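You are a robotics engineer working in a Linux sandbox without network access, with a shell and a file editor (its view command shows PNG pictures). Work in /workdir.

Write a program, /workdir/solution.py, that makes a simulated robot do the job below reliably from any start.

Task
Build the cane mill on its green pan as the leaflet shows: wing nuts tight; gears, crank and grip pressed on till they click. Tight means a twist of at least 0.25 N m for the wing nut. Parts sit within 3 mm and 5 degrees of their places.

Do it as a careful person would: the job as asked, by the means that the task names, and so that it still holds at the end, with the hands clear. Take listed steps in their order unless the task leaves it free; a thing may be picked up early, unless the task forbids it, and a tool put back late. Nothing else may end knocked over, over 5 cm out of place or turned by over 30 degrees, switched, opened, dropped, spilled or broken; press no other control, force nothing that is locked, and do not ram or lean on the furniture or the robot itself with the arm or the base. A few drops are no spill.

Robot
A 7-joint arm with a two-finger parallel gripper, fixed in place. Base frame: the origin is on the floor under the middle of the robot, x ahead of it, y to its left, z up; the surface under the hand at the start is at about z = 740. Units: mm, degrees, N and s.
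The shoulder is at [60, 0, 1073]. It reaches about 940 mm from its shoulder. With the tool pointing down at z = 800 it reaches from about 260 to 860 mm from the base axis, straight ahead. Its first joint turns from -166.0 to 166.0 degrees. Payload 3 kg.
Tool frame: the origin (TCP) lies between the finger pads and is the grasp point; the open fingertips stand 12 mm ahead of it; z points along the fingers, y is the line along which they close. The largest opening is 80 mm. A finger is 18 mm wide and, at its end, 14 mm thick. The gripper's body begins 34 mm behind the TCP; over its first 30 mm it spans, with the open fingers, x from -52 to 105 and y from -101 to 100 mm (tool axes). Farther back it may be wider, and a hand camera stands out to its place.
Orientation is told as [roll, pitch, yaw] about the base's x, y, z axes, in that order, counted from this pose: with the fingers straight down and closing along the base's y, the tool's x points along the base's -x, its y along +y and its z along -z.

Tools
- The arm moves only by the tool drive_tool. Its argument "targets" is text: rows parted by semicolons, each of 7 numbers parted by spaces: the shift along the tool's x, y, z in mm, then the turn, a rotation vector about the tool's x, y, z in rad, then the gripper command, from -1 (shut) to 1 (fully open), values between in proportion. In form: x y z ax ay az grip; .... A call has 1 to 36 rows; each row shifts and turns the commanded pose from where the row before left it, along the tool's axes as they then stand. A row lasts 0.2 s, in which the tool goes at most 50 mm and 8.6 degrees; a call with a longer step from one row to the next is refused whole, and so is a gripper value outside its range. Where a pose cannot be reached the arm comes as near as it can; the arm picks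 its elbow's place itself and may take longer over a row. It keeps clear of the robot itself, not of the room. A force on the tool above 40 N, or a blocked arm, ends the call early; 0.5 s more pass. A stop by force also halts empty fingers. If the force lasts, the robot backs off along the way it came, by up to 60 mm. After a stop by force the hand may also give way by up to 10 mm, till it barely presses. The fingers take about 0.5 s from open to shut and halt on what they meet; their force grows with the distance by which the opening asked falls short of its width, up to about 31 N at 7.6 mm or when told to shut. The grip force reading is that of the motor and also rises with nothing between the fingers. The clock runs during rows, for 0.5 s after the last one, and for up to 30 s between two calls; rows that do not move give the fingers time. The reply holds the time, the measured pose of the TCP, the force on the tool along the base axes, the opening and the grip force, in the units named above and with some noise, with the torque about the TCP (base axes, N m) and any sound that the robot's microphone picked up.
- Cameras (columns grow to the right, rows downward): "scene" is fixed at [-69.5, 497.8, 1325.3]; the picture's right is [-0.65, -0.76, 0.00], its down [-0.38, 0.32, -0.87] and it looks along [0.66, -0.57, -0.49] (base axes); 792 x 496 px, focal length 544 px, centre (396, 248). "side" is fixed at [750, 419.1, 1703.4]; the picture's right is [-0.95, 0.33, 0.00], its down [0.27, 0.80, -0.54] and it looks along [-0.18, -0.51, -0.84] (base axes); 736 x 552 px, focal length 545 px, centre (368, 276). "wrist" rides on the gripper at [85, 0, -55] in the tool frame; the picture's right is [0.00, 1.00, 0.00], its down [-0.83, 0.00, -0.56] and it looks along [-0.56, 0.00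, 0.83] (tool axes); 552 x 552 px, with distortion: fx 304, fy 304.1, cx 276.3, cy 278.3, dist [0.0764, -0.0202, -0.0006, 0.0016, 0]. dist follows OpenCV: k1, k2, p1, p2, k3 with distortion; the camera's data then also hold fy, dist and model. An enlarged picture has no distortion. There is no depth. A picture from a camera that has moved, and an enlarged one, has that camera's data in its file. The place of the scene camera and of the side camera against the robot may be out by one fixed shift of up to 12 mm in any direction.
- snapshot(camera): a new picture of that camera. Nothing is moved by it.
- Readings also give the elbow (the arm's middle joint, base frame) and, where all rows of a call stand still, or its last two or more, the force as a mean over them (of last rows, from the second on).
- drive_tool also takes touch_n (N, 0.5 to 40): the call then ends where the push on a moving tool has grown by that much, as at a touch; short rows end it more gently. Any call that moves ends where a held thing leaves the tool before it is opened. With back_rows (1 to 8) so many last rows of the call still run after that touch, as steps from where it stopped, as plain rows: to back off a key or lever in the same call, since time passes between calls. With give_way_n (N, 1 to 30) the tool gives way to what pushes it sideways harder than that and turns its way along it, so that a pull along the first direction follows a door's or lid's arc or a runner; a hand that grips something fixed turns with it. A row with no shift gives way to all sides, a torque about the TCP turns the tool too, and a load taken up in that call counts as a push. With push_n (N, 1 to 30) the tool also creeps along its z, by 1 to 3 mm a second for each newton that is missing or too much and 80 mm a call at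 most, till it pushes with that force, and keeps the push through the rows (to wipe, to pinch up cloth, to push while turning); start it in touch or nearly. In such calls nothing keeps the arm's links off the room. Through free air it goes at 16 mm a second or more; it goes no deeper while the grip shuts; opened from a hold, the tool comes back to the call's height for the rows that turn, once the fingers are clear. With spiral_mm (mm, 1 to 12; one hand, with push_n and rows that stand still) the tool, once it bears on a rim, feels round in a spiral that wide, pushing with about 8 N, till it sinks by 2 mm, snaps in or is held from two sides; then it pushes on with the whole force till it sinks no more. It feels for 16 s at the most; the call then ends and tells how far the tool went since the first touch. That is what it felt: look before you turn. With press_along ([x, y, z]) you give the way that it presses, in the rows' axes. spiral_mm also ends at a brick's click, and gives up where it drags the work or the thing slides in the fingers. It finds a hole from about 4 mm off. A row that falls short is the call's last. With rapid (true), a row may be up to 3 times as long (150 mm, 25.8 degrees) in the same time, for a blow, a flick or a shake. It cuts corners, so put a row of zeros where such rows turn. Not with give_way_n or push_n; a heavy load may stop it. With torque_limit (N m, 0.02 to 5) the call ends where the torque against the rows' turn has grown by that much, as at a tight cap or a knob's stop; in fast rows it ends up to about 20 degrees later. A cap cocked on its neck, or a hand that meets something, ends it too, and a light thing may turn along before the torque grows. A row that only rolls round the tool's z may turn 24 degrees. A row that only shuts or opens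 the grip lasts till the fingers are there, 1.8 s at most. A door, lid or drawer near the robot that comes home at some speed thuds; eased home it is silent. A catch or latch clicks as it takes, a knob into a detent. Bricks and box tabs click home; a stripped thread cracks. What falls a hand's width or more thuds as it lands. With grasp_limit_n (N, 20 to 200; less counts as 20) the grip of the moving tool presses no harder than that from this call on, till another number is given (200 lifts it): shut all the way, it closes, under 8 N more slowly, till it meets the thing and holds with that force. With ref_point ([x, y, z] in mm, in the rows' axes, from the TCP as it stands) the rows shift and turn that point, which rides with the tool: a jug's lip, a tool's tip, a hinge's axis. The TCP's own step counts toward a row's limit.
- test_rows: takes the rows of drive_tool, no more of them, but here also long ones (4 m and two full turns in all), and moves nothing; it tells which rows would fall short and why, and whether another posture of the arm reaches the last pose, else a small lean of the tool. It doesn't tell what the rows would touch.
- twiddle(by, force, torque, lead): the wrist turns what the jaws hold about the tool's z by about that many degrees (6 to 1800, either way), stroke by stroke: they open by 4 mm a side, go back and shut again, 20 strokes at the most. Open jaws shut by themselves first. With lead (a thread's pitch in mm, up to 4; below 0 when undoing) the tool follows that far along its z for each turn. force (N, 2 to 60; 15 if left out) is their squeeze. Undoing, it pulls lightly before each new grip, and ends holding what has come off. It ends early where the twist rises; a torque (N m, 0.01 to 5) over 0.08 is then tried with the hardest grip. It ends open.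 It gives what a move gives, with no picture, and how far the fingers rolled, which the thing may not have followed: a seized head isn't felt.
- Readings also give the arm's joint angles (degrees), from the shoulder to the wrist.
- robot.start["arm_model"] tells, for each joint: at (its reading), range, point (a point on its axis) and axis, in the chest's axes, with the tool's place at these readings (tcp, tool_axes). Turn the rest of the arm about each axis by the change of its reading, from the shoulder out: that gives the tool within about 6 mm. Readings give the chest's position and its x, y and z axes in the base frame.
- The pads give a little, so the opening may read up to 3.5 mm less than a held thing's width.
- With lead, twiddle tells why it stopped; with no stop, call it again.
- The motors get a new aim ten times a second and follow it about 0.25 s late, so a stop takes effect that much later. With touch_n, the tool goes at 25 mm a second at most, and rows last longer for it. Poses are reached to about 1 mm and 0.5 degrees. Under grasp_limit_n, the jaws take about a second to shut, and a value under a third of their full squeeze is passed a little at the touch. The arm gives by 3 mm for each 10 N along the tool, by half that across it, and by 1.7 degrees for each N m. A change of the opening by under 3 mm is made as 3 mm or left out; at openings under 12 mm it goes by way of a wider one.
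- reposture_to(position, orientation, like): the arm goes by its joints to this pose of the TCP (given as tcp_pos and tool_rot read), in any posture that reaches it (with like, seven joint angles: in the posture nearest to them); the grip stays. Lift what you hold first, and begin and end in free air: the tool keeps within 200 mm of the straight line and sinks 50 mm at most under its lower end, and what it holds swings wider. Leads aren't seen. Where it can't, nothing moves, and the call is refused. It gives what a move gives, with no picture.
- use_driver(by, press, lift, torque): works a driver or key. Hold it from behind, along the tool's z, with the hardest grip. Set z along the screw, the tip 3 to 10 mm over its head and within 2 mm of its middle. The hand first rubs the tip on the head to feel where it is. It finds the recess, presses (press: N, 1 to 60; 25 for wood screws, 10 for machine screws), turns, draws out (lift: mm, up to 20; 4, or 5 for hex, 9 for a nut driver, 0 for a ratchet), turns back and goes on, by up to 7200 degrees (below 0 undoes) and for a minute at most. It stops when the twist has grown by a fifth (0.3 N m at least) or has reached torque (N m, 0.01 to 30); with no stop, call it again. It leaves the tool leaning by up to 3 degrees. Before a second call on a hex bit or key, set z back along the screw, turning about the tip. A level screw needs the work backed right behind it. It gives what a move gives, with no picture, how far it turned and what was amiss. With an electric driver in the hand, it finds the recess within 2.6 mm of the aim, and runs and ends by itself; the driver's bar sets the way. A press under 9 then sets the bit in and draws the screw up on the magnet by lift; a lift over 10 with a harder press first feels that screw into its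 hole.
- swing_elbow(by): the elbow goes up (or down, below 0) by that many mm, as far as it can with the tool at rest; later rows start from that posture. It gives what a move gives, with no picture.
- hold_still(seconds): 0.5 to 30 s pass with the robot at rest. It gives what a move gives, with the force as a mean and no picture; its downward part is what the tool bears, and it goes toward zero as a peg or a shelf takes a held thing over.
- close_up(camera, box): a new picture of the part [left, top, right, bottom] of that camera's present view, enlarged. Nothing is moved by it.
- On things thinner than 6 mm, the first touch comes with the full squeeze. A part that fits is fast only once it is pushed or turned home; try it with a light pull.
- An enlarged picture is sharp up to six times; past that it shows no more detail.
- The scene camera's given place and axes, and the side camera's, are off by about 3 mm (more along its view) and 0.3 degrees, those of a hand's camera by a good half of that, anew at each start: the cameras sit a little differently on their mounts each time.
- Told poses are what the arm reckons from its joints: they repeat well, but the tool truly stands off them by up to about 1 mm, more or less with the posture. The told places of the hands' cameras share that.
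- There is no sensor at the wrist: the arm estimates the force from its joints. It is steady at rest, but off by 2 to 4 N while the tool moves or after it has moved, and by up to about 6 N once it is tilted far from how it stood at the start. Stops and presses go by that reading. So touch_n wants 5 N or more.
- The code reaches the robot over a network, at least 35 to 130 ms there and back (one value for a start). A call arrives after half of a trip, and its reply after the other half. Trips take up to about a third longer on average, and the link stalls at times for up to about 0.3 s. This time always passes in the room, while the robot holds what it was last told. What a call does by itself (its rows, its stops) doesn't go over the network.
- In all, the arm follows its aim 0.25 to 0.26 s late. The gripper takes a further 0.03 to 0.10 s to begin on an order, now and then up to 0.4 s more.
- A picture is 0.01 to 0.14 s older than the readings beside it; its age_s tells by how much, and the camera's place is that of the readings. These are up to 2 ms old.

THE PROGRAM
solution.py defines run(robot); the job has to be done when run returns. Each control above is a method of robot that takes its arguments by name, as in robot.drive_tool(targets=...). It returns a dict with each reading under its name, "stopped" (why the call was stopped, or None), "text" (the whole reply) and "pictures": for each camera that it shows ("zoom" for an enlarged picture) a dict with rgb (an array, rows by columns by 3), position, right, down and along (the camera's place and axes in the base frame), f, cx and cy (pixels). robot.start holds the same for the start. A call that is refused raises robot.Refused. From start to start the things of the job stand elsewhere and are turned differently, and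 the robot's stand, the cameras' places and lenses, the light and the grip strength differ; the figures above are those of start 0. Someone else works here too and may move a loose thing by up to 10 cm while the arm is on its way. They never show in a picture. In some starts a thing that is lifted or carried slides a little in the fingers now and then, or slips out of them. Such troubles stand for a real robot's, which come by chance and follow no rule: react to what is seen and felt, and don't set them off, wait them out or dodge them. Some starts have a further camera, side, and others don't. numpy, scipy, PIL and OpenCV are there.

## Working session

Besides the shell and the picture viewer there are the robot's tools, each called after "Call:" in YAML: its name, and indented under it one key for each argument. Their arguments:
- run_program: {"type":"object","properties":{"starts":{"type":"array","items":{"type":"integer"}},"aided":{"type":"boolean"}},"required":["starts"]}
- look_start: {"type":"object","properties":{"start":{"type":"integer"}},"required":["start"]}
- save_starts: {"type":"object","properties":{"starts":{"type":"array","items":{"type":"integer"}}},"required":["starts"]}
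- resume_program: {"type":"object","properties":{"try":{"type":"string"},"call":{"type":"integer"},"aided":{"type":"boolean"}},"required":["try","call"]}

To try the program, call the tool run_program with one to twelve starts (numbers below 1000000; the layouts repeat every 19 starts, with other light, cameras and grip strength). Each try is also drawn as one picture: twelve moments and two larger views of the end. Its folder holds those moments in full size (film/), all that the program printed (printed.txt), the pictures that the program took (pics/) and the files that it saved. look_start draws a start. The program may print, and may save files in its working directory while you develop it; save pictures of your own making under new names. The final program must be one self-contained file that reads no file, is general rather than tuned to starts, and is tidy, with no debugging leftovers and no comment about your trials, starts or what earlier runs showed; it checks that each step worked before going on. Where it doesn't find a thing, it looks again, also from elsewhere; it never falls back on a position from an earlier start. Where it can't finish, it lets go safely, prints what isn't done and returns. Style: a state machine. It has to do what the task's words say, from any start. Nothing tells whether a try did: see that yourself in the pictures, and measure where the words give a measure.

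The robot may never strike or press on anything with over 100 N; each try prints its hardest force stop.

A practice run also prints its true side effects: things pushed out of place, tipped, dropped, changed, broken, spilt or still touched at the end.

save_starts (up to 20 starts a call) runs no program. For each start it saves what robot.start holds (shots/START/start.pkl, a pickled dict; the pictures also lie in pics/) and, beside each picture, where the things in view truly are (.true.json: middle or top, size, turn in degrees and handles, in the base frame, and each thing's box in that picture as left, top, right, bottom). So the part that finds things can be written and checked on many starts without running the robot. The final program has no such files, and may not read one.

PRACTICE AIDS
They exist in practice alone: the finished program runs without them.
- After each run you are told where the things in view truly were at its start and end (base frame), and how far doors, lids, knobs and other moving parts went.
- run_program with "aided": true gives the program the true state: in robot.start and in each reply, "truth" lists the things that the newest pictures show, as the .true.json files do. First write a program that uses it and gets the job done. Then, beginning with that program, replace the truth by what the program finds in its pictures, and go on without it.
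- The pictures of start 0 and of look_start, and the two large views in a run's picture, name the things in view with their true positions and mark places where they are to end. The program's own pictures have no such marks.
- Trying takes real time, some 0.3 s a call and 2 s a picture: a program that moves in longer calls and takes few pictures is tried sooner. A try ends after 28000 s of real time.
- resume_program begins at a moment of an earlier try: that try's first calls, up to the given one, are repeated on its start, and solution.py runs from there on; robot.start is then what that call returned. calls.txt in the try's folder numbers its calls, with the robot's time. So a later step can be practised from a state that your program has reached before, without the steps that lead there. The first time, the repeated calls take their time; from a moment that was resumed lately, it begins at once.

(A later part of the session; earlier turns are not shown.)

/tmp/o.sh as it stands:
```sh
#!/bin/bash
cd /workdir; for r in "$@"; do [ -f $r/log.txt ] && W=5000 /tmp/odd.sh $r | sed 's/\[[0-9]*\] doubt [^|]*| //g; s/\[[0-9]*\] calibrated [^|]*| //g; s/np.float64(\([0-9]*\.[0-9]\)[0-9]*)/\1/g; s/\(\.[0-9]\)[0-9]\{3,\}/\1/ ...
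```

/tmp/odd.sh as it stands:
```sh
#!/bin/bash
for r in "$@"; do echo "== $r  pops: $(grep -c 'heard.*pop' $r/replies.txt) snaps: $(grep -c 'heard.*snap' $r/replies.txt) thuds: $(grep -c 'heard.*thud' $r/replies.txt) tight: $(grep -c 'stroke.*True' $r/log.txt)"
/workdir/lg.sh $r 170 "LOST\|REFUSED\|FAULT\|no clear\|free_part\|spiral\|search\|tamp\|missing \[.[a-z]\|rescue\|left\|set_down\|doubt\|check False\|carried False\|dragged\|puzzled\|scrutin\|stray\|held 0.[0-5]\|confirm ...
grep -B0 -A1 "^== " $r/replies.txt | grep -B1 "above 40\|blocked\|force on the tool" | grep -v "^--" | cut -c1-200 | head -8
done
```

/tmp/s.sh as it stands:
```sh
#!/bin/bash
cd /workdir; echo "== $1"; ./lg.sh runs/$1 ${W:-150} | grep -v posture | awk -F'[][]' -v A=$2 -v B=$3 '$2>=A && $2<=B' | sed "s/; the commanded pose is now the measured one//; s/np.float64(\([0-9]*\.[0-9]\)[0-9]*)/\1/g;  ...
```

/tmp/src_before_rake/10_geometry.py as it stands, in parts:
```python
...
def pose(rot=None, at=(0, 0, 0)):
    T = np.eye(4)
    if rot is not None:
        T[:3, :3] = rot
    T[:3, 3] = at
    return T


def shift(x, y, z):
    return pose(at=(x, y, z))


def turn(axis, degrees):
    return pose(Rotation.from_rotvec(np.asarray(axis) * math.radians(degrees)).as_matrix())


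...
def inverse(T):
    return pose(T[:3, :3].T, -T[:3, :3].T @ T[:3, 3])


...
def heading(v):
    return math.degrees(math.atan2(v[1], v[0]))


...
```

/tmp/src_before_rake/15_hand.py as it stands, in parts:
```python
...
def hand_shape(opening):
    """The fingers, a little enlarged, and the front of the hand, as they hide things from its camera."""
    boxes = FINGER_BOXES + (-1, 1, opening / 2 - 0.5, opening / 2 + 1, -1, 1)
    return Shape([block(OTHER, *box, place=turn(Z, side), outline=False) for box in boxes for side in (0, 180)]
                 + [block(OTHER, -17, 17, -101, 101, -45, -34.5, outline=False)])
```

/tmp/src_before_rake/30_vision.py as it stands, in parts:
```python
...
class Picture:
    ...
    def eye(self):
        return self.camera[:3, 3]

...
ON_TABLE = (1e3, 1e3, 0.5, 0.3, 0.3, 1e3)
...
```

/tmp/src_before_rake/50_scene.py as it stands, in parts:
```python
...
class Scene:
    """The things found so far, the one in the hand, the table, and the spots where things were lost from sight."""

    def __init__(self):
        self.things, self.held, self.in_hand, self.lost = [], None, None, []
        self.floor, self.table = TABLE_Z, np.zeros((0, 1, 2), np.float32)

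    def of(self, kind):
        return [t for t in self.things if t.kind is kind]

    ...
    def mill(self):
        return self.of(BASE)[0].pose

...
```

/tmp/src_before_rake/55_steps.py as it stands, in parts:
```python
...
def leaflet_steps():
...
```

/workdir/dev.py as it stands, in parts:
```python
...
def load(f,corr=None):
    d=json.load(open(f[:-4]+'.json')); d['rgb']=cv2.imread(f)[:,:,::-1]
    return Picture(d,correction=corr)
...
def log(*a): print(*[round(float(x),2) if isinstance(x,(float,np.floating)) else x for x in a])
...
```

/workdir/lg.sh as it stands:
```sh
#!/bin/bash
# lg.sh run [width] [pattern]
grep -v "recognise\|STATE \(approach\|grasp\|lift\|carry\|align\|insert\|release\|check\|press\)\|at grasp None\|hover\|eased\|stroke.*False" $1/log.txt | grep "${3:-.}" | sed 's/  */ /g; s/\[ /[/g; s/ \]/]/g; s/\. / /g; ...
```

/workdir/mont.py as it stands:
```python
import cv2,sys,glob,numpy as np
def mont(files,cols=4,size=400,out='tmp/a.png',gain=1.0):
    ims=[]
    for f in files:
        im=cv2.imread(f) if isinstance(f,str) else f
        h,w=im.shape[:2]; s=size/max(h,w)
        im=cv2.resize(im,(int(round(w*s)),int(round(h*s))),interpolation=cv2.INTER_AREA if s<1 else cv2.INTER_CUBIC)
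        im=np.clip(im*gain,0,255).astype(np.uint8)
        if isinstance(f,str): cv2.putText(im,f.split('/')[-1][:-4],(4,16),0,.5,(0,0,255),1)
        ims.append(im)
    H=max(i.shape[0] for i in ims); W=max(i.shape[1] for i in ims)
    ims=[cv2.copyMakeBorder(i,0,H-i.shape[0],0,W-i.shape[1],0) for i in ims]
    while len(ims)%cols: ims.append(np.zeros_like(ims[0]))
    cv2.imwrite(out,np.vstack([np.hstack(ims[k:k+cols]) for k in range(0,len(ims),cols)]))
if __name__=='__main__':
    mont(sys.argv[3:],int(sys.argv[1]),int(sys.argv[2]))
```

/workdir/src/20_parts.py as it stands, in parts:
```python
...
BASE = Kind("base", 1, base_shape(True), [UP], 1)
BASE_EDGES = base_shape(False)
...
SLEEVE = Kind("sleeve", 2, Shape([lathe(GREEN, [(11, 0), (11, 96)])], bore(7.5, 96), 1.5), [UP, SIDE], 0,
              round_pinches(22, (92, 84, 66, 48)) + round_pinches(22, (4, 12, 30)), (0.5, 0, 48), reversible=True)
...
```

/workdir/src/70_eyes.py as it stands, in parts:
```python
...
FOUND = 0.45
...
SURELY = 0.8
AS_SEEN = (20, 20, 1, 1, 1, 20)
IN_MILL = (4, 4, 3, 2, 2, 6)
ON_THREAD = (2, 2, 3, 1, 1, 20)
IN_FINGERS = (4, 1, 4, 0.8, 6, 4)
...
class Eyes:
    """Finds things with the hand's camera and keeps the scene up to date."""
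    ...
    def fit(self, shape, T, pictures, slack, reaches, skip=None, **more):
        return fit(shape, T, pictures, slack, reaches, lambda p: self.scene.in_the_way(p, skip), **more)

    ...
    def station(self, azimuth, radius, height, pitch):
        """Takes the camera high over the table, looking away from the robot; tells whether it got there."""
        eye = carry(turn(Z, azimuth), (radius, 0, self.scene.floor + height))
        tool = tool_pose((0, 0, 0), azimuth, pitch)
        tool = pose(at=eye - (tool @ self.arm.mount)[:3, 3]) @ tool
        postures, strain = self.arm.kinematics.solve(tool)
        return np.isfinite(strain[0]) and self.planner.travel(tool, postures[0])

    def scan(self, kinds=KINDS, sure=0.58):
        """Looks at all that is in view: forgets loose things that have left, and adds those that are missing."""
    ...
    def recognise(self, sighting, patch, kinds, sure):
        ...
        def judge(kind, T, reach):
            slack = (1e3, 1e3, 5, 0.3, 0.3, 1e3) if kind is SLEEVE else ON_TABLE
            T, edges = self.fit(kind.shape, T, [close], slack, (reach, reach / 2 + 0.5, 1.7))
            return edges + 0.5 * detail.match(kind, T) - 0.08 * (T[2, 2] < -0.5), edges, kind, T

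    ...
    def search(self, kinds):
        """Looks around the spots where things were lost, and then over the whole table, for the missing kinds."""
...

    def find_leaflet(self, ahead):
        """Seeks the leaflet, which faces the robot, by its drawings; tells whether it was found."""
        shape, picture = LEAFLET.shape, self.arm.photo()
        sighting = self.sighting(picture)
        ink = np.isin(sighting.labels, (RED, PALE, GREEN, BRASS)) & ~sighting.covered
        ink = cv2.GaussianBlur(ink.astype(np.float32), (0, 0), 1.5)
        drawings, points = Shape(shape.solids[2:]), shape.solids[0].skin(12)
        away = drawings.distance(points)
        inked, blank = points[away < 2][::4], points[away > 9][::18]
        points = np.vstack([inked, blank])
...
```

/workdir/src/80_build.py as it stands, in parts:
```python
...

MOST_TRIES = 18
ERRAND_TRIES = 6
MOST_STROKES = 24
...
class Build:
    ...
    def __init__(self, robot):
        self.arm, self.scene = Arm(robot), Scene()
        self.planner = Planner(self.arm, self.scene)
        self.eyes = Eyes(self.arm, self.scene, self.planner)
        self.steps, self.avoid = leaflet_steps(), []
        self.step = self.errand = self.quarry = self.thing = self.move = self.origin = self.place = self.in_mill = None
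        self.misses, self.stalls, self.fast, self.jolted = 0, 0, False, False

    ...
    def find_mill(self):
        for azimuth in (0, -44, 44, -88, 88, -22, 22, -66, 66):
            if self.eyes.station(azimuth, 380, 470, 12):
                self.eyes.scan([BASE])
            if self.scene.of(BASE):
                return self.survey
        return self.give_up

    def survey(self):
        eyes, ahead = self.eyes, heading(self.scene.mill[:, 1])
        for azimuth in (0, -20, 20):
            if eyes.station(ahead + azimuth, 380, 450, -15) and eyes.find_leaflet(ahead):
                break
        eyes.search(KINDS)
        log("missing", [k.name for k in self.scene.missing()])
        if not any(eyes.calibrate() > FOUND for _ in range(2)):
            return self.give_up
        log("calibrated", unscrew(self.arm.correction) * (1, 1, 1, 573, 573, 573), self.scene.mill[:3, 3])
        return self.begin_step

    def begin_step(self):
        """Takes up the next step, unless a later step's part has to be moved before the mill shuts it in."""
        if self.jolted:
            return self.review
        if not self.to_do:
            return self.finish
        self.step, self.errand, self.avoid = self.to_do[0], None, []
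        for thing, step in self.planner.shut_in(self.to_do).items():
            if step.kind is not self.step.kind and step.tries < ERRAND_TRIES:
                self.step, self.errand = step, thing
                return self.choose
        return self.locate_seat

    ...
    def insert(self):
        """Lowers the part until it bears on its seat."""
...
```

```bash
cd /workdir && python3 - <<'E'
import json
for a,b in zip((80,82,84,87,89),(91,94,96,98,101)):
    A,B=[json.load(open(f'runs/050_start166/pics/{n:03d}_zoom.json')) for n in (a,b)]
    print(A['position'],B['position'],A['f'],B['f'],A['cx'],B['cx'],A['cy'],B['cy'])
E
python3 mont.py 8 160 runs/050_start166/pics/0{06,08,09,10,11,13,14,16,17,18,19,20,22,24,25,26,28,33,34,35,36,37,39,43,44,45,49,50,51,52,56,57,61,62,63,66,68,71,74,75}_zoom.png
```

```text
[556.3, -89.3, 1014.5] [512.1, -90.8, 999.3] 318.0 318.0 277.2 277.2 277.7 277.7
[620.6, 45.4, 1011.6] [621.1, 43.0, 1010.5] 323.5 324.7 272.4 271.4 282.5 283.4
[603.3, -88.9, 1209.4] [604.9, -90.7, 1207.8] 525.0 525.0 263.9 263.9 250.1 250.1
[619.3, -223.9, 1011.9] [620.7, -225.4, 1010.3] 324.6 323.5 283.0 282.0 283.5 282.5
[447.6, -88.8, 985.1] [447.9, -91.0, 982.6] 318.0 318.0 277.2 277.2 277.7 277.7
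```

View /workdir/tmp/a.png

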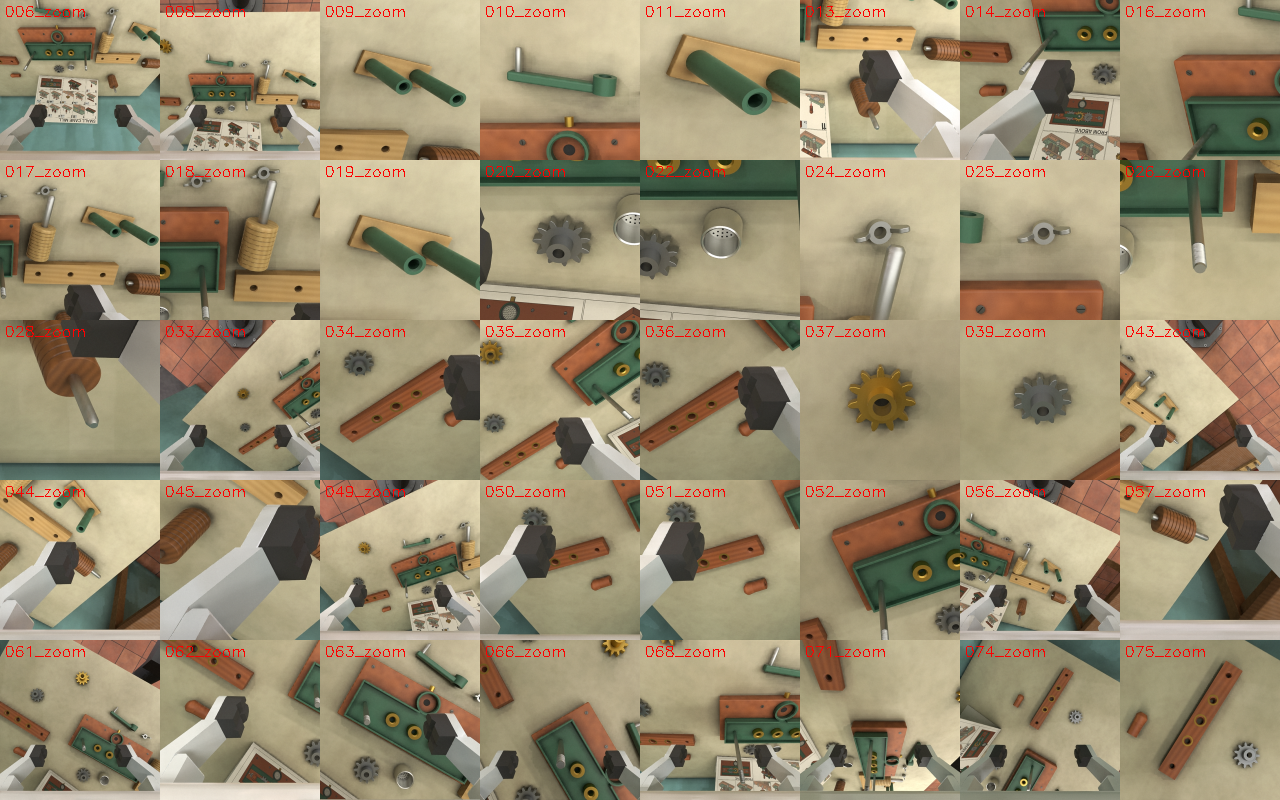

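```bash
cd /workdir && sed -n '/def best_fit/,/def confirm/p' src/70_eyes.py; cat > /tmp/b4.py <<'E'
import sys; sys.path.insert(0,'/tmp')
from c import *
import dev,re,os
dev.log=lambda *a:None
st=pickle.load(open(sorted(glob.glob('runs/051_start166/states/*'))[0],'rb'))
mount=st['arm']['mount']
class FakeArm:
    def __init__(s,pics): s.pics=list(pics); s.correction=np.eye(4)
    def photo(s,points=None): return s.pics.pop(0)
def P(f):
    p=load(f); p.tool=p.told@inverse(mount); p.opening=80; return p
cases=[]
for run in sorted(glob.glob('runs/0[345]*_start*')):
    if not os.path.exists(run+'/log.txt'): continue
    t=open(run+'/log.txt').read()
    m=re.search(r'calibrated \[.*?\] \[(.*?)\]',t)
    if not m or not re.search(r'\[3 \d+s\] STATE survey',t): continue
    fs=sorted(glob.glob(run+'/pics/*_zoom.png'))[:2]
    if len(fs)==2: cases.append((run,fs,np.array(m.group(1).split(),float)))
cases.append(('runs/050_start166',sorted(glob.glob('runs/050_start166/pics/*_zoom.png'))[:2],np.array([631.7,-99.7,739.1])))
if __name__=='__main__':
  out=[]
  for run,fs,true in cases:
    sc=Scene(); e=Eyes(FakeArm(map(P,fs)),sc,None)
    try: e.scan([BASE])
    except IndexError: print(run,'more pics'); continue
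    if not sc.of(BASE): print(run,'none'); continue
    out.append((run,fs,true,sc.mill))
  pickle.dump(out,open('tmp/base_cases.pkl','wb'))
  err=np.array([np.linalg.norm((T[:3,3]-true)[:2]) for _,_,true,T in out])
  print(len(out),np.percentile(err,[50,90,99,100]),[(out[i][0],err[i].round(1)) for i in np.argsort(-err)[:6]])
E
time python3 /tmp/b4.py
```

```text
    def best_fit(self, thing, guesses, picture, slack, reaches, **more):
        """The best fit of the thing from the guesses, tried in order until one fits clearly."""
        best = thing.pose, 0.0
        for guess in guesses:
            T, edges = self.fit(thing.shape, guess, [picture], slack, reaches, thing, **more)
            if edges > best[1] + 0.02:
                best = T, edges
            if best[1] > CLEARLY:
                break
        return best

    def fit_lengthwise(self, thing, T, edges, picture):
        """A better fit, if there is one, along a long thing that lies flat, since its long edges fit anywhere."""
        shape = thing.shape
        length, along = shape.size.max(), T[:3, shape.size.argmax()]
        if length < 1.9 * np.median(shape.size) or abs(along[2]) > 0.5:
            return T, edges

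        def merit(found):
            return found[1] - 0.08 * (found[0][2, 2] < -0.5)

        ways_up = [T] + [T @ about(shape.middle, turn(X, 180))] * bool(thing.kind is BRIDGE and T[2, 2] < -0.5)
        span = min(110, 0.6 * length) // 6 * 6
        rough = [self.fit(shape, pose(at=s * along) @ way, [picture], AS_SEEN, (3.5,), thing)
                 for way in ways_up for s in np.arange(-span, span + 1, 6)]
        best = max((self.fit(shape, guess, [picture], AS_SEEN, (2.5, 1.2), thing)
                    for guess, _ in sorted(rough, key=merit)[-4:]), key=merit)
        return best if merit(best) > merit((T, edges)) + 0.04 else (T, edges)

    def confirm(self, thing, slack=AS_SEEN):
42 [1.97 3.09 3.91 4.  ] [('runs/036_start72', np.float64(4.0)), ('runs/046_start120', np.float64(3.8)), ('runs/046_start116', np.float64(3.6)), ('runs/043_start95', np.float64(3.2)), ('runs/039_start88', np.float64(3.1)), ('runs/030_start33', np.float64(3.0))]
real	0m54.220s
user	1m42.902s
sys	0m0.636s
```

```bash
cd /workdir && cat > /tmp/b5.py <<'E'
import sys; sys.path.insert(0,'/tmp')
from b4 import *
out=pickle.load(open('tmp/base_cases.pkl','rb'))
def refine(T,p,slack):
    h=lambda p:[(hand_shape(80),p.tool)]
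    r=[fit(BASE_EDGES,T@shift(x,y,0),[p],slack,(4,2),h) for x in range(-18,19,6) for y in (-6,0,6)]
    return max(r,key=lambda f:f[1]),r
rng=np.random.default_rng(0); res=[]
t0=time.time()
for run,fs,true,T in out:
    p=P(fs[1])
    bad=T@shift(rng.uniform(-16,16),rng.uniform(-7,7),0)@turn(Z,rng.uniform(-1.5,1.5))
    (U,s),r=refine(bad,p,(1e3,1e3,4,0.3,0.3,1e3))
    wrong=max([q[1] for q in r if np.linalg.norm((q[0][:3,3]-U[:3,3])[:2])>4],default=0)
    res.append((np.linalg.norm((U[:3,3]-true)[:2]),U[2,3]-true[2],s,wrong))
res=np.array(res); print((time.time()-t0)/len(out)); print(np.percentile(res,[0,10,50,90,100],axis=0)); print(res[-1])
# fragility of the present finder on the failed start
run,fs,true,T=out[-1]
for k in range(10):
    ps=[P(f) for f in fs]
    for p in ps: p.rgb=np.clip(p.rgb+rng.normal(0,1.0,p.rgb.shape),0,255).astype(np.uint8); p.camera=p.camera@shift(*rng.normal(0,.1,3))
    sc=Scene(); e=Eyes(FakeArm(ps),sc,None); e.scan([BASE]); print((sc.mill[:3,3]-true).round(1),end=' ')
E
time python3 /tmp/b5.py
```

```text
0.2582971254984538
[[ 0.4  -3.16  0.51  0.2 ]
 [ 0.84 -1.29  0.65  0.22]
 [ 1.82  1.    0.73  0.23]
 [ 3.24  2.68  0.78  0.25]
 [ 4.11  4.67  0.81  0.35]]
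[ 0.91 -3.16  0.75  0.25]
[-1.8  1.6  0.5] [-1.8  0.8  0.3] [-1.8  5.7  0.6] [-2.   5.2  0.6] [-2.1  5.7  0.7] [-2.1  0.9  0.3] [-1.8  3.   0.7] [-1.9  2.9  0.7] [-1.9  5.5  0.7] [-1.9  6.2  0.7] 
real	0m31.656s
user	1m1.095s
sys	0m0.292s
```

```bash
cd /workdir && python3 - <<'E'
def edit(p,pairs):
    s=open(p).read()
    for a,b in pairs:
        assert s.count(a)==1,a
        s=s.replace(a,b)
    open(p,'w').write(s)
edit('src/70_eyes.py',[('''    def find_leaflet(self, ahead):
''','''    def find_base(self):
        """Seeks the mill's base and sets it by its bushings, studs and screws; tells whether it was found."""
        self.scan([BASE])
        for base in self.scene.of(BASE):
            guesses = [base.pose @ shift(x, y, 0) for x in range(-18, 19, 6) for y in (-6, 0, 6)]
            base.pose, edges = max((self.fit(BASE_EDGES, T, [base.picture], ON_ANY_LEVEL, (4, 2), base)
                                    for T in guesses), key=lambda f: f[1])
            log("  base", edges, base.pose[:3, 3])
            if edges < FOUND - 0.05:
                self.scene.things.remove(base)
        return bool(self.scene.of(BASE))

    def find_leaflet(self, ahead):
'''),
('''AS_SEEN = (20, 20, 1, 1, 1, 20)
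''','''AS_SEEN = (20, 20, 1, 1, 1, 20)
ON_ANY_LEVEL = (1e3, 1e3, 5, 0.3, 0.3, 1e3)
'''),
('''slack = (1e3, 1e3, 5, 0.3, 0.3, 1e3) if kind is SLEEVE else ON_TABLE''','''slack = ON_ANY_LEVEL if kind is SLEEVE else ON_TABLE''')])
edit('src/80_build.py',[('''        for azimuth in (0, -44, 44, -88, 88, -22, 22, -66, 66):
            if self.eyes.station(azimuth, 380, 470, 12):
                self.eyes.scan([BASE])
            if self.scene.of(BASE):
                return self.survey
''','''        while self.outlooks:
            if self.eyes.station(self.outlooks.pop(0), 380, 470, 12) and self.eyes.find_base():
                return self.survey
'''),
('''        self.steps, self.avoid = leaflet_steps(), []
''','''        self.steps, self.avoid, self.outlooks = leaflet_steps(), [], list(OUTLOOKS)
'''),
('''MOST_TRIES = 18
''','''OUTLOOKS = (0, -44, 44, -22, 22, -88, 88, -66, 66, -10, 10)
MOST_TRIES = 18
'''),
('''range(2)):
            return self.give_up
''','''range(2)):
            return self.look_anew
'''),
('''    def begin_step(self):
''','''    def look_anew(self):
        """The views of the base do not agree: rises, forgets what was seen, and seeks the mill from elsewhere."""
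        if not self.eyes.station(heading(self.scene.mill[:, 1]), 380, 470, 12):
            return self.give_up
        self.scene.clear()
        self.arm.correction = np.eye(4)
        return self.find_mill

    def begin_step(self):
''')])
edit('src/50_scene.py',[('''    def __init__(self):
        self.things, self.held''','''    def __init__(self):
        self.clear()

    def clear(self):
        self.things, self.held''')])
E
python3 final.py && sed -n '/def settle_doubts/,/def has_left/p' src/70_eyes.py
cat > exp/anew.py <<'E'


_calibrate, _left = Eyes.calibrate, [2]
def _failing(self):
    s = _calibrate(self)
    log("  calibration score", s)
    _left[0] -= 1
    return 0.0 if _left[0] >= 0 else s
Eyes.calibrate = _failing
E
./build.sh exp/devlog.py exp/anew.py exp/full.py
```

```text
2673 lines
    def settle_doubts(self):
        """Looks from nearby at the patches that were not recognised, as long as things of their colour are missing."""
        doubts, seen = self.doubts, []
        for colour, spot in sorted(doubts, key=lambda doubt: np.linalg.norm(doubt[1][:2])):
            if self.scene.unexplained(colour, spot) and all(np.linalg.norm(spot - other) > 50 for other in seen):
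                seen.append(spot)
                log("  doubt", colour, spot)
                self.doubts = []
                if self.view(spot, 260 + max(k.shape.radius for k in self.scene.missing() if k.colour == colour)):
                    self.scan(sure=FOUND)
                for still in [p for c, p in self.doubts if c == colour and np.linalg.norm(p - spot) < 70][:1]:
                    self.puzzle_out(colour, still)
        self.doubts = []

    def stray(self, picture, colour, skip=None):
        return Stray(picture, self.tint, self.scene.in_the_way(picture, skip), self.scene.floor, colour)

    def puzzle_out(self, colour, spot):
        """Finds, from several sides, a missing part of the colour that leans or lies on something near the spot."""
        scene, strays, looks = self.scene, [], []
        kinds = [kind for kind in scene.missing() if kind.colour == colour and kind.pinches]
        if not kinds or not scene.unexplained(colour, spot):
            return
        around = SIX_WAYS * (max(kind.shape.radius for kind in kinds) + 30)
        while len(strays) < 3 and len(looks) < len(strays) + 2 and self.view(spot + around / 8, 280, unlike=looks):
            stray = self.stray(self.arm.photo(spot + around), colour)
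            looks.append(stray.picture.camera[:3, 2])
            if stray.pick(spot):
                strays.append(stray)
                spot = meeting_point(strays) if len(strays) > 1 else stray.spot(stray.patch)
        if len(strays) < 2:
            return
        pictures = [stray.picture for stray in strays]
        T, edges, kind = max(((*self.fit_freely(kind.shape, likely_poses(kind, strays, 120), pictures), kind)
                              for kind in kinds), key=lambda found: found[1])
        log("  puzzled", kind.name, edges, carry(T, kind.shape.middle), angle(T[:3, 2], Z), len(strays), spot)
        if edges > FOUND + 0.05:
            scene.things.append(Thing(kind, T))

    def fit_freely(self, shape, guesses, pictures, skip=None):
        """The best fit, of any lean and at any height above the table, that the guesses lead to."""
        fits = [(T, 0.0) for T in guesses]
        for keep, reaches in ((24, (max(5, shape.radius / 8),)), (8, (4, 2.5)), (1, (2.5, 1.5, 1.2))):
            fits = [self.fit(shape, T, pictures, FREE, reaches, skip) for T, _ in fits]
            lowest = self.scene.floor - 2 * reaches[-1]
            fits = [(T, edges * (carry(T, shape.corners)[:, 2].min() > lowest)) for T, edges in fits]
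            fits = sorted(fits, key=lambda found: -found[1])[:keep]
        return fits[0]

    def scrutinise(self, thing):
        """Fits a loose thing from three sides, as it may lean or lie otherwise than it seemed; tells if it fits."""
        kind, pictures = thing.kind, []
        while len(pictures) < 3 and self.view(thing.marks, 190 + thing.shape.radius, skip=thing,
                                              unlike=[picture.camera[:3, 2] for picture in pictures]):
            pictures.append(self.arm.photo(np.vstack([thing.corners + 20 * way for way in SIX_WAYS])))
        if len(pictures) < 2:
            return False
        leans = [turn(axis, lean) for axis in (X, Y, unit(X + Y), unit(X - Y)) for lean in (-24, -12, 12, 24)]
        guesses = [raised(about(thing.middle, lean) @ thing.pose, up) for lean in leans + [UP] for up in (0, 8, 18)]
        best = self.fit(thing.shape, thing.pose, pictures, AS_SEEN, (5, 2.5, 1.2), thing)
        log("  scrutinising", kind.name, best[1])
        best = better(best, self.fit_freely(thing.shape, guesses, pictures, thing))
        log("  leaning", best[1], gap(best[0], thing.pose))
        if best[1] < CLEARLY + 0.08:
            strays = [self.stray(picture, kind.colour, thing) for picture in pictures]
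            strays = [stray for stray in strays if stray.pick(thing.middle)]
            foot = shift(*thing.middle[:2], self.scene.floor)
            guesses = [foot @ turn(Z, yaw) @ rest for rest in kind.rests for yaw in kind.yaws(rest)]
            guesses += likely_poses(kind, strays, 120) if len(strays) > 1 else []
            best = better(best, self.fit_freely(thing.shape, guesses, pictures, thing))
        log("  scrutinised", kind.name, best[1], gap(best[0], thing.pose))
        if best[1] > FOUND:
            thing.pose = best[0]
        return best[1] > FOUND

    def rummage(self, spot, kinds):
        """Looks from three sides for missing parts that lie on or against known things around the spot."""
        scene, looks, seen = self.scene, [], []
        while len(looks) < 3 and set(kinds) & set(scene.missing()) and self.view(spot, 400, unlike=looks):
            picture = self.arm.photo(spot + 200 * np.array([X, Y, -X, -Y]))
            looks.append(picture.camera[:3, 2])
            for colour in {kind.colour for kind in scene.missing() if kind in kinds}:
                stray = self.stray(picture, colour)
                spots = [p for p in map(stray.spot, stray.found)
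                         if scene.on_table(p) > 20 and np.linalg.norm(p - spot) < 260]
                for near in spots[:3]:
                    if all(np.linalg.norm(near - other) > 30 for other in seen):
                        seen.append(near)
                        log("  stray", colour, near)
                        self.puzzle_out(colour, near)

    def has_left(self, thing, picture):
```

Call:
run_program:
  starts: [166,168]
  aided: true

```text
start 166: the program ran to its end; ended at 1209 s after 817 calls; force stops 1, the hardest at 41 N; side effects: none; picture: runs/052_start166/film.png
truly, at the start (base frame, mm): side roller middle [718.0, 429.0, 767.0], turned 175.0 degrees; side roller middle [848.0, 217.0, 810.0], turned 19.0 degrees; drive roller middle [562.0, 126.0, 767.0], turned 82.0 degrees; spacer sleeve middle [554.0, 323.0, 796.0], turned -104.0 degrees; spacer sleeve middle [535.0, 245.0, 796.0], turned -104.0 degrees; mill bridge middle [704.0, -519.0, 750.0], turned -92.0 degrees; juice strainer middle [743.0, -54.0, 756.0], turned -6.0 degrees; wing nut middle [486.0, 17.0, 751.0], turned -79.0 degrees; wing nut middle [472.0, 125.0, 751.0], turned -77.0 degrees; brass gear middle [396.0, -362.0, 754.0], turned -25.0 degrees; steel gear middle [780.0, -136.0, 752.0], turned 99.0 degrees; steel gear middle [566.0, -504.0, 752.0], turned 110.0 degrees; mill crank middle [461.0, -103.0, 752.0], turned -98.0 degrees; crank grip middle [828.0, -439.0, 754.0], turned 89.0 degrees
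truly, at the end (base frame, mm): side roller middle [632.0, -44.0, 852.0], turned -30.0 degrees; side roller middle [632.0, -156.0, 852.0], turned 153.0 degrees; drive roller middle [632.0, -100.0, 865.0], turned 71.0 degrees; spacer sleeve middle [632.0, -225.0, 828.0], turned -4.0 degrees; spacer sleeve middle [632.0, 25.0, 828.0], turned 38.0 degrees; mill bridge middle [632.0, -100.0, 886.0], turned -90.0 degrees; juice strainer middle [561.0, -99.0, 786.0], turned -35.0 degrees; wing nut middle [632.0, 25.0, 907.0], turned -162.0 degrees; wing nut middle [632.0, -225.0, 907.0], turned 106.0 degrees; brass gear middle [632.0, -100.0, 911.0], turned 74.0 degrees; steel gear middle [633.0, -156.0, 910.0], turned 8.0 degrees; steel gear middle [633.0, -44.0, 910.0], turned -24.0 degrees; mill crank middle [632.0, -154.0, 947.0], turned -90.0 degrees; crank grip middle [632.0, -211.0, 967.0], turned -69.0 degrees
Done.

start 168: the program ran to its end; ended at 1237 s after 836 calls; force stops 0; side effects: none; picture: runs/052_start168/film.png
truly, at the start (base frame, mm): side roller middle [123.0, 685.0, 810.0], turned -62.0 degrees; side roller middle [201.0, 633.0, 810.0], turned 25.0 degrees; drive roller middle [449.0, 732.0, 822.0], turned 81.0 degrees; spacer sleeve middle [187.0, 754.0, 796.0], turned -47.0 degrees; spacer sleeve middle [242.0, 696.0, 796.0], turned -47.0 degrees; mill bridge middle [749.0, 373.0, 750.0], turned -40.0 degrees; juice strainer middle [223.0, 465.0, 756.0], turned 91.0 degrees; wing nut middle [241.0, 550.0, 751.0], turned -150.0 degrees; wing nut middle [60.0, 780.0, 751.0], turned 4.0 degrees; brass gear middle [742.0, 192.0, 754.0], turned 114.0 degrees; steel gear middle [293.0, 397.0, 752.0], turned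 87.0 degrees; steel gear middle [600.0, 99.0, 752.0], turned -6.0 degrees; mill crank middle [551.0, 613.0, 752.0], turned 160.0 degrees; crank grip middle [434.0, 215.0, 754.0], turned 5.0 degrees
truly, at the end (base frame, mm): side roller middle [522.0, 443.0, 852.0], turned 16.0 degrees; side roller middle [443.0, 522.0, 852.0], turned -154.0 degrees; drive roller middle [483.0, 482.0, 865.0], turned -105.0 degrees; spacer sleeve middle [571.0, 394.0, 828.0], turned 55.0 degrees; spacer sleeve middle [394.0, 571.0, 828.0], turned -36.0 degrees; mill bridge middle [483.0, 482.0, 886.0], turned -45.0 degrees; juice strainer middle [433.0, 432.0, 786.0], turned -126.0 degrees; wing nut middle [394.0, 571.0, 907.0], turned -99.0 degrees; wing nut middle [570.0, 394.0, 907.0], turned -50.0 degrees; brass gear middle [483.0, 481.0, 911.0], turned -112.0 degrees; steel gear middle [442.0, 522.0, 910.0], turned -177.0 degrees; steel gear middle [522.0, 443.0, 910.0], turned 119.0 degrees; mill crank middle [521.0, 443.0, 946.0], turned -45.0 degrees; crank grip middle [561.0, 403.0, 966.0], turned -31.0 degrees
The wing nut slipped from the fingers.
Looking again for: wing nut
The crank slipped from the fingers.
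Looking again for: crank
Done.
```

```bash
cd /workdir; for d in runs/052_start*; do echo $d; grep -E "base|calibra|STATE (look_anew|find_mill|survey)|leaflet" $d/log.txt | cut -c1-110; done; W=400 /tmp/o.sh runs/052_start* | cut -c1-500; grep -B3 -A6 -i "force on the tool\|above 40" runs/052_start166/replies.txt | head -30 | cut -c1-200
```

```text
runs/052_start166
[0 0s] STATE find_mill 
[3 2s]   recognise base 0.91 0.49 [608. -99. 827.] 1.0
[3 2s]   base 0.76 [631.6 -98.2 735.9]
[3 2s] STATE survey 
[5 5s]   leaflet 0.38 [863.6 -75.5 739.8] -96.54 0.38 0.07
[57 83s]   calibration score 0.75
[69 98s]   calibration score 0.67
[69 98s] STATE look_anew 
[70 100s] STATE find_mill 
[74 104s]   recognise base 1.04 0.63 [608. -99. 827.] 0.6
[75 104s]   recognise base 1.04 0.63 [608. -99. 828.] 0.61
[82 119s]   recognise base 1.0 0.57 [608. -99. 827.] 1.0
[82 119s]   base 0.69 [631.3 -99.3 736.9]
[82 119s] STATE survey 
[85 124s]   leaflet 0.38 [863.4 -74.1 739.7] -96.37 0.38 0.07
[137 202s]   calibration score 0.76
[137 202s] calibrated [-0.1  0.8 -3.2 -1.1 -0.7 -0.1] [ 631.8 -100.   740. ]
runs/052_start168
[0 0s] STATE find_mill 
[16 24s]   recognise base 1.14 0.73 [468. 466. 828.] 0.99
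[16 24s]   base 0.77 [484.2 482.  740.9]
[16 24s] STATE survey 
[19 28s]   leaflet 0.4 [692.5 636.  740. ] -40.71 0.4 0.06
[74 96s]   calibration score 0.67
[85 108s]   calibration score 0.67
[85 108s] STATE look_anew 
[86 110s] STATE find_mill 
[94 130s]   recognise base 0.1 0.1 [312. 821. 828.] 0.21
[101 150s]   recognise base 1.13 0.7 [468. 465. 828.] 0.98
[101 150s]   base 0.75 [483.7 480.7 741.4]
[101 150s] STATE survey 
[103 153s]   leaflet 0.38 [691.8 644.7 739.9] -42.76 0.38 0.06
[160 226s]   calibration score 0.66
[160 226s] calibrated [-0.4  0.4  1.8  0.2  0.9  0.1] [483.2 481.7 739.1]
== runs/052_start166  pops: 0 snaps: 5 thuds: 0 tight: 2
[143] rescue grasp at [-10.1 -2.2 29.1] span 61.88 tilt [47.4] drag None False | [159] set_down grip | [238] carried False True tilt [17.9] 11.4 None | [239] carried False True tilt [17.9] 11.4 None | [246] set_down side roller | [270] carried False True tilt [31.5] 11.4 stopped in row 4: the force on the tool passed its limit at 41 N (the readings are from after the stop); the commanded pose is n
== runs/052_start168  pops: 0 snaps: 5 thuds: 0 tight: 2
[482] LOST slip 0.0 [61.4 780.3 773.6] | [484] search wing nut | [726] set_down crank | [748] set_down crank | [767] LOST slip 0.0 [108.7 520.2 783.4] | [769] search crank | 
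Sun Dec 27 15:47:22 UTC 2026
joints allow a turn about the tool's z of: [160.0, -240.0]
chest position: [-0.0, 0.0, 1073.0]
chest axes: [[1.0, 0.0, 0.0], [0.0, 1.0, 0.0], [0.0, 0.0, 1.0]]
stopped in row 5: the force on the tool changed by as much as was asked; the commanded pose now lies on the row's line, as far along as the tool got
== 163 drive_tool {} 1 
 clock: 271.0
tcp_pos: [387.5, 348.3, 767.4]
tool_rot: [7.3, 45.0, 52.3]
contact_force: [-0.9, -1.8, 0.9]
mean force: [-0.93, -1.91, 1.03]
--
joints allow a turn about the tool's z of: [160.0, -250.0]
chest position: [-0.0, 0.0, 1073.0]
chest axes: [[1.0, 0.0, 0.0], [0.0, 1.0, 0.0], [0.0, 0.0, 1.0]]
stopped in row 6: the force on the tool changed by as much as was asked; the commanded pose now lies on the row's line, as far along as the tool got
== 192 close_up {'camera': 'wrist', 'box': [164, 259, 388, 483]} 1 
 2.49 times; it has an f, cx and cy of its own
== 193 drive_tool {} 1 
 clock: 308.8
tcp_pos: [561.5, -99.5, 798.4]
tool_rot: [0.0, 0.3, -7.9]
--
joints allow a turn about the tool's z of: [330.0, -30.0]
chest position: [0.1, 0.0, 1073.0]
chest axes: [[1.0, 0.0, -0.0001], [0.0, 1.0, 0.0], [0.0001, 0.0, 1.0]]
stopped in row 6: the force on the tool changed by as much as was asked; the commanded pose now lies on the row's line, as far along as the tool got
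== 222 close_up {'camera': 'wrist', 'box': [20, 29, 533, 542]} 1 
 1.12 times; it has an f, cx and cy of its own
== 223 drive_tool {} 1 
 clock: 348.8
```

```bash
cd /workdir && W=170 /tmp/s.sh 052_start166 196 296; awk '/^== 26[7-9] |^== 27[0-1] /{p=1} /^== 272 /{p=0} p' runs/052_start166/replies.txt | grep -E "^==|tcp_pos|tool_rot|contact|joint angles|stopped|elbow|torque" | cut -c1-150; ls runs/052_start166/film
```

```text
== 052_start166
[196] confirm strainer 0.93 0 [0.4 0.4 0.1] 0.06
[196] holes 0.42 1.0
[196] check True 0.6 0.14 0.05 False
[196] begin_step strainer
[196] locate_seat drive roller
[196] choose drive roller
[201] confirm drive roller 0.82 0 [0.6 -0.5 -0.1] 0.21
[202] move 4.55 True grasp at [-2.1 0 142.1] w 16 tilt [45.2] at [562.5 125.9 766.8]
[207] confirm drive roller 0.81 0 [-0.7 0.3 0.2] 0.13
[211] width 15.6 16 33.5 [-0.9 -3.4 -0.1]
[213] held 0.84 [-2 0.3 -15.6] [0 -15 0]
[216] carried True True tilt [29.9] 15.6 None
[217] held 0.89 [-3.7 0.5 0.1] [0 -3.8 0.1]
[222] held 0.88 [0.5 -0.1 0] [0 0.4 0]
[222] inserted stopped in row 6: 0.31 -0.16 0.14 [-1.3 1.1 -3.9] [-0.4 -0.2 0.1] []
[225] confirm drive roller 0.88 0 [0.1 -0.3 -0.3] 0.06
[225] check True 0.23 -0.31 0.06 False
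[225] begin_step drive roller
[225] locate_seat side roller
[225] choose side roller
[227] confirm side roller 0.79 0 [0.3 -1 -0.2] 0.08
[228] move 8.96 True grasp at [-2.9 0.8 116.4] w 12 tilt [17.9] at [717.7 429.3 766.5]
[232] confirm side roller 0.9 0 [0.7 -0.1 0.4] 0.17
[236] width 11.4 12 33.8 [1.1 -1.2 -1]
[238] held 0.89 [0.5 -0.5 -1.1] [-0.4 -1.7 0.1]
[238] carried False True tilt [17.9] 11.4 None
[239] held 0.89 [0 0 0] [0 0 0.1]
[239] carried False True tilt [17.9] 11.4 None
[240] held 0.89 [0.1 -0.1 0] [0 0 0.1]
[246] carried True False tilt [19] 11.4 None
[246] set_down side roller
[247] held 0.84 [0.3 0 -1] [-0.3 -1.1 0.2]
[249] set down stopped in row 6: 0.35 [-0.1 -0.9 -3.7]
[249] leave side roller
[251] watch side roller
[254] confirm side roller 0.85 0 [-0.9 0.9 -0.4] 0.06
[254] watched True 0 90.0 [0.23, 90.06]
[254] choose side roller
[256] confirm side roller 0.86 0 [-0.1 0.3 0.1] 0.04
[257] move 4.27 True grasp at [-2.1 0 128.1] w 12 tilt [45.1] at [386.4 -617.8 766.8]
[260] confirm side roller 0.85 0 [0.3 -0.4 0.3] 0.13
[264] width 11.7 12 33.5 [0.5 -2.4 -0.2]
[266] held 0.9 [1.7 1.3 -13.8] [0.1 -13.8 0.3]
[270] carried False True tilt [31.5] 11.4 stopped in row 4: the force on the tool passed its limit at 41 N (the readings are from after the stop); the commanded pose is n
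[271] held 0.84 [11.7 -9.9 1.5] [0 -14.6 0.2]
[274] carried True True tilt [16.9] 11.7 None
[275] held 0.88 [-0.2 0 -0.2] [0 0 -0.2]
[280] held 0.87 [-0.5 0 0.1] [-0.2 0.3 -0.1]
[280] inserted stopped in row 6: 0.05 -0.32 0.18 [0.5 -2.8 -2.8] [0.1 0 0.2] []
[283] confirm side roller 0.87 0 [0.2 0 -0.5] 0.11
[283] check True 0.17 -0.49 0.1 False
[283] begin_step side roller
[283] locate_seat side roller
[283] choose side roller
[287] confirm side roller 0.88 0 [-0.5 -1.9 0.6] 0.14
[288] move 0.37 True grasp at [-0.7 -0.2 128.9] w 12 tilt [15.1] at [848.3 216.4 810.4]
[293] confirm side roller 0.86 0 [0.2 0.2 0.3] 0.43
== 267 drive_tool {} 7 
tcp_pos: [356.8, -480.1, 1055.8]
tool_rot: [0.3, 44.4, 45.4]
contact_force: [-2.0, -2.3, -5.9]
ft_torque: [-0.08, -0.23, -0.02]
joint angles: [-36.0, 4.6, -10.7, 120.4, -49.7, 64.4, -65.6]
elbow: [137.0, -75.0, 1380.9]
== 268 drive_tool {} 15 
tcp_pos: [509.9, -27.6, 1056.4]
tool_rot: [-0.1, -30.8, -40.9]
contact_force: [1.4, -3.1, -3.5]
ft_torque: [0.24, 0.18, 0.19]
joint angles: [-17.8, -25.8, 17.5, 154.3, -25.4, 28.9, 60.6]
elbow: [4.0, 44.0, 1392.0]
== 269 reposture_to {'position': [509.9125165411069, -27.660932996628166, 1055.7652957599362], 'orientation': [0.10407121542567646, -31.07916632276819
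tcp_pos: [510.3, -27.7, 1055.5]
tool_rot: [0.2, -30.9, -41.0]
contact_force: [1.1, -2.4, -3.9]
ft_torque: [0.2, 0.08, 0.09]
joint angles: [-2.5, -24.2, 1.7, 153.4, -37.0, 31.7, 68.9]
elbow: [5.9, 4.9, 1395.0]
== 270 drive_tool {} 4 
tcp_pos: [621.2, -26.0, 978.7]
tool_rot: [-0.3, -31.5, -40.8]
contact_force: [0.7, -2.3, -5.3]
ft_torque: [0.01, -0.08, 0.14]
joint angles: [-8.0, 3.3, 6.0, 135.2, -52.4, 25.2, 83.9]
elbow: [161.3, -5.0, 1384.2]
stopped in row 4: the force on the tool passed its limit at 41 N (the readings are from after the stop); the commanded pose is now the measured one
== 271 close_up {'camera': 'wrist', 'box': [43, 25, 509, 491]} 1 
00_0s.png
01_35s.png
02_89s.png
03_130s.png
04_185s.png
05_272s.png
06_428s.png
07_591s.png
08_728s.png
09_852s.png
10_1069s.png
11_1209s.png
```

```bash
cd /workdir && sed -n '/# ---- ways through free air/,/def viewpoint/p' src/60_planning.py; sed -n '/    def room/,/def opening/p' src/60_planning.py | head -24
```

```text
    # ---- ways through free air

    def thing_room(self, thing, poses):
        """Clearance of the thing from the others, at each pose."""
        shape, points, room = thing.shape, self.scene.cloud(thing), []
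        for T in poses:
            near = points[np.linalg.norm(points - carry(T, shape.middle), axis=1) < shape.radius + 30]
            room.append(shape.distance(carry(inverse(T), near)).min(initial=30))
        return np.array(room)

    def passing_room(self, tools, postures):
        """Clearance of the arm, the hand and what it holds, at each tool pose."""
        scene = self.scene
        rooms = list(self.room(tools, postures, np.full(len(tools), self.arm.opening), 0, None))
        if scene.held:
            poses = tools @ scene.in_hand
            heights = (poses[:, 2, :3] @ scene.held.shape.corners.T).min(1) + poses[:, 2, 3] - scene.floor
            rooms += [self.thing_room(scene.held, poses), heights]
        return np.min(rooms, 0)

    def tightest(self, stops):
        """By how much a way keeps the wanted room (less near its ends), and the leg and posture where it is least."""
        postures = [self.arm.posture] + [posture for _, posture in stops]
        legs = [self.kinematics.track(leg, 1.6) for leg in zip(postures, postures[1:])]
        track = np.vstack(legs)
        tools = self.kinematics.forward(track)[2]
        room, wanted = self.passing_room(tools, track), np.full(len(tools), TRAVEL_ROOM)
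        for end in (0, -1):
            away = np.linalg.norm(tools[:, :3, 3] - tools[end, :3, 3], axis=1)
            wanted = np.minimum(wanted, room[end] - 0.25 * abs(room[end]) - 1 + 0.12 * away)
        worst = (room - wanted).argmin()
        leg = np.searchsorted(np.cumsum([len(leg) for leg in legs]), worst, "right")
        return (room - wanted)[worst], leg, (tools[worst], track[worst])

    def bent(self, stops, bends):
        """The way with its tightest passage moved up and toward the robot, by the best of the bends."""
        _, leg, (tool, posture) = self.tightest(stops)
        ways = [stops[:leg] + self.lifted(tool, posture, tool[2, 3] + up, inward) + stops[leg:] for up, inward in bends]
        return max(ways, key=lambda way: self.tightest(way)[0])

    def lifted(self, tool, posture, level, inward):
        """The pose raised to the level and drawn toward the robot, farther if it is out of reach."""
        toward = unit(tool[:3, 3] * (-1, -1, 0))
        poses = np.array([pose(at=toward * (inward + more) + Z * max(0, level - tool[2, 3])) @ tool
                          for more in (0, 30, 60, 120, 200)])
        postures, strain = self.kinematics.follow(poses, np.tile(posture, (len(poses), 1)), 2.4)
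        usable = np.flatnonzero(np.isfinite(strain))
        return [(poses[usable[0]], postures[usable[0]])] if len(usable) else []

    def low_ways(self, goal, posture):
        """Ways that keep a carried thing close over the table, and raise it only beside the goal."""
        here = self.arm.tool, self.arm.posture
        offsets = np.array([carry(turn(Z, a), (r, 0, 0)) for r in (110, 160, 210, 270) for a in range(0, 360, 20)])
        feet = goal[:3, 3] + offsets
        cost = (np.linalg.norm((feet - here[0][:3, 3])[:, :2], axis=1) + 2.5 * np.linalg.norm(offsets, axis=1)
                + 3 * np.maximum(0, np.abs(np.linalg.norm(feet[:, :2], axis=1) - 480) - 90))
        tops = np.array([pose(at=offset) @ goal for offset in offsets[np.argsort(cost)[:36]]])
        top_postures, strain = self.kinematics.follow(tops, np.tile(posture, (len(tops), 1)))
        for level in here[0][2, 3] + np.array([0, 30, 70]):
            start = self.lifted(*here, level, 0) if level > here[0][2, 3] else []
            if level > goal[2, 3] - 60:
                over = self.lifted(goal, posture, level, 0) if level > goal[2, 3] + 10 else []
                yield start + over + [(goal, posture)]
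            else:
                lows = raised(tops, level - goal[2, 3])
                low_postures, low_strain = self.kinematics.follow(lows, top_postures)
                clear = np.isfinite(strain + low_strain) & (self.passing_room(lows, low_postures) > TRAVEL_ROOM)
                for i in np.flatnonzero(clear)[:8:3]:
                    yield start + [(lows[i], low_postures[i]), (tops[i], top_postures[i]), (goal, posture)]

    def high_ways(self, goal, posture):
        """Ways that rise, cross over and come down, the lowest first."""
        here = self.arm.tool, self.arm.posture
        low, high = sorted((here[0][2, 3], goal[2, 3]))
        top = max(high, self.scene.floor + 200)
        for level, inward in [(low, 0), (low + 50, 0), (high, 0), (high + 50, 0), (top + 50, 0), (top + 110, 0),
                              (top + 110, 120), (top + 190, 0), (top + 260, 120)]:
            yield [stop for end in (here, (goal, posture)) if level > end[0][2, 3] + 10 or inward
                   for stop in self.lifted(*end, level, inward)] + [(goal, posture)]

    def route(self, goal, posture):
        """The stops of the lowest way to the goal that keeps clear, or of the clearest one."""
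        choices = [(self.low_ways, ((0, 70), (0, 140), (40, 0), (30, 210)))] * bool(self.scene.held)
        for ways, bends in choices + [(self.high_ways, ((60, 0), (130, 0), (60, 120), (0, -80)))]:
            tried = []
            for stops in ways(goal, posture):
                tried.append((self.tightest(stops)[0], stops))
                if tried[-1][0] >= 0:
                    return stops
            for _, stops in sorted(tried, key=lambda way: -way[0])[:3]:
                for _ in range(3):
                    stops = self.bent(stops, bends)
                    tried.append((self.tightest(stops)[0], stops))
                    if tried[-1][0] >= 0:
                        return stops
        log("  no clear route", max(t[0] for t in tried))
        return max(tried, key=lambda way: way[0])[1]

    def travel(self, goal, near):
        """Moves through free air to the goal, in a posture near the given one; tells whether it got there."""
        postures, strain = self.kinematics.follow(goal, near[None])
        if np.isinf(strain[0]):
            postures, strain = self.kinematics.solve(goal)
        return np.isfinite(strain[0]) and all(self.arm.repose(*stop) for stop in self.route(goal, postures[0]))

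    def viewpoint(self, targets, distance, toward=-Z, unlike=(), skip=None):
    def room(self, tools, postures, widths, play, skip):
        """Clearance of the arm and the hand's body, and of the fingers, at each tool pose."""
        low, high = tools[:, :3, 3].min(0), tools[:, :3, 3].max(0)
        points = self.scene.cloud(skip)
        points = points[np.all((points > low - 210) & (points < high + 210), 1)]
        body, fingers = hand_clearance(tools, widths, play, points)
        body_height, finger_height = hand_height(tools, widths + play)
        joints, axes, _ = self.kinematics.forward(postures)
        balls = np.stack([joints[:, 5] - back * axes[:, 4] + aside * axes[:, 5] for back, aside, _ in FOREARM]
                         + [tools[:, :3, 3] - back * tools[:, :3, 2] for back in (170, 235)], 1)
        links = balls[..., 2] - self.scene.floor
        coarse = self.scene.cloud(skip, False)
        if len(coarse):
            links = np.minimum(links, cKDTree(coarse).query(balls, distance_upper_bound=100)[0])
        links -= np.r_[FOREARM[:, 2], 60, 60]
        body = np.minimum.reduce([body, body_height - self.scene.floor, links.min(1)])
        return body, np.minimum(fingers, finger_height - self.scene.floor)

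    def opening(self, tool, posture, width, skip):
```

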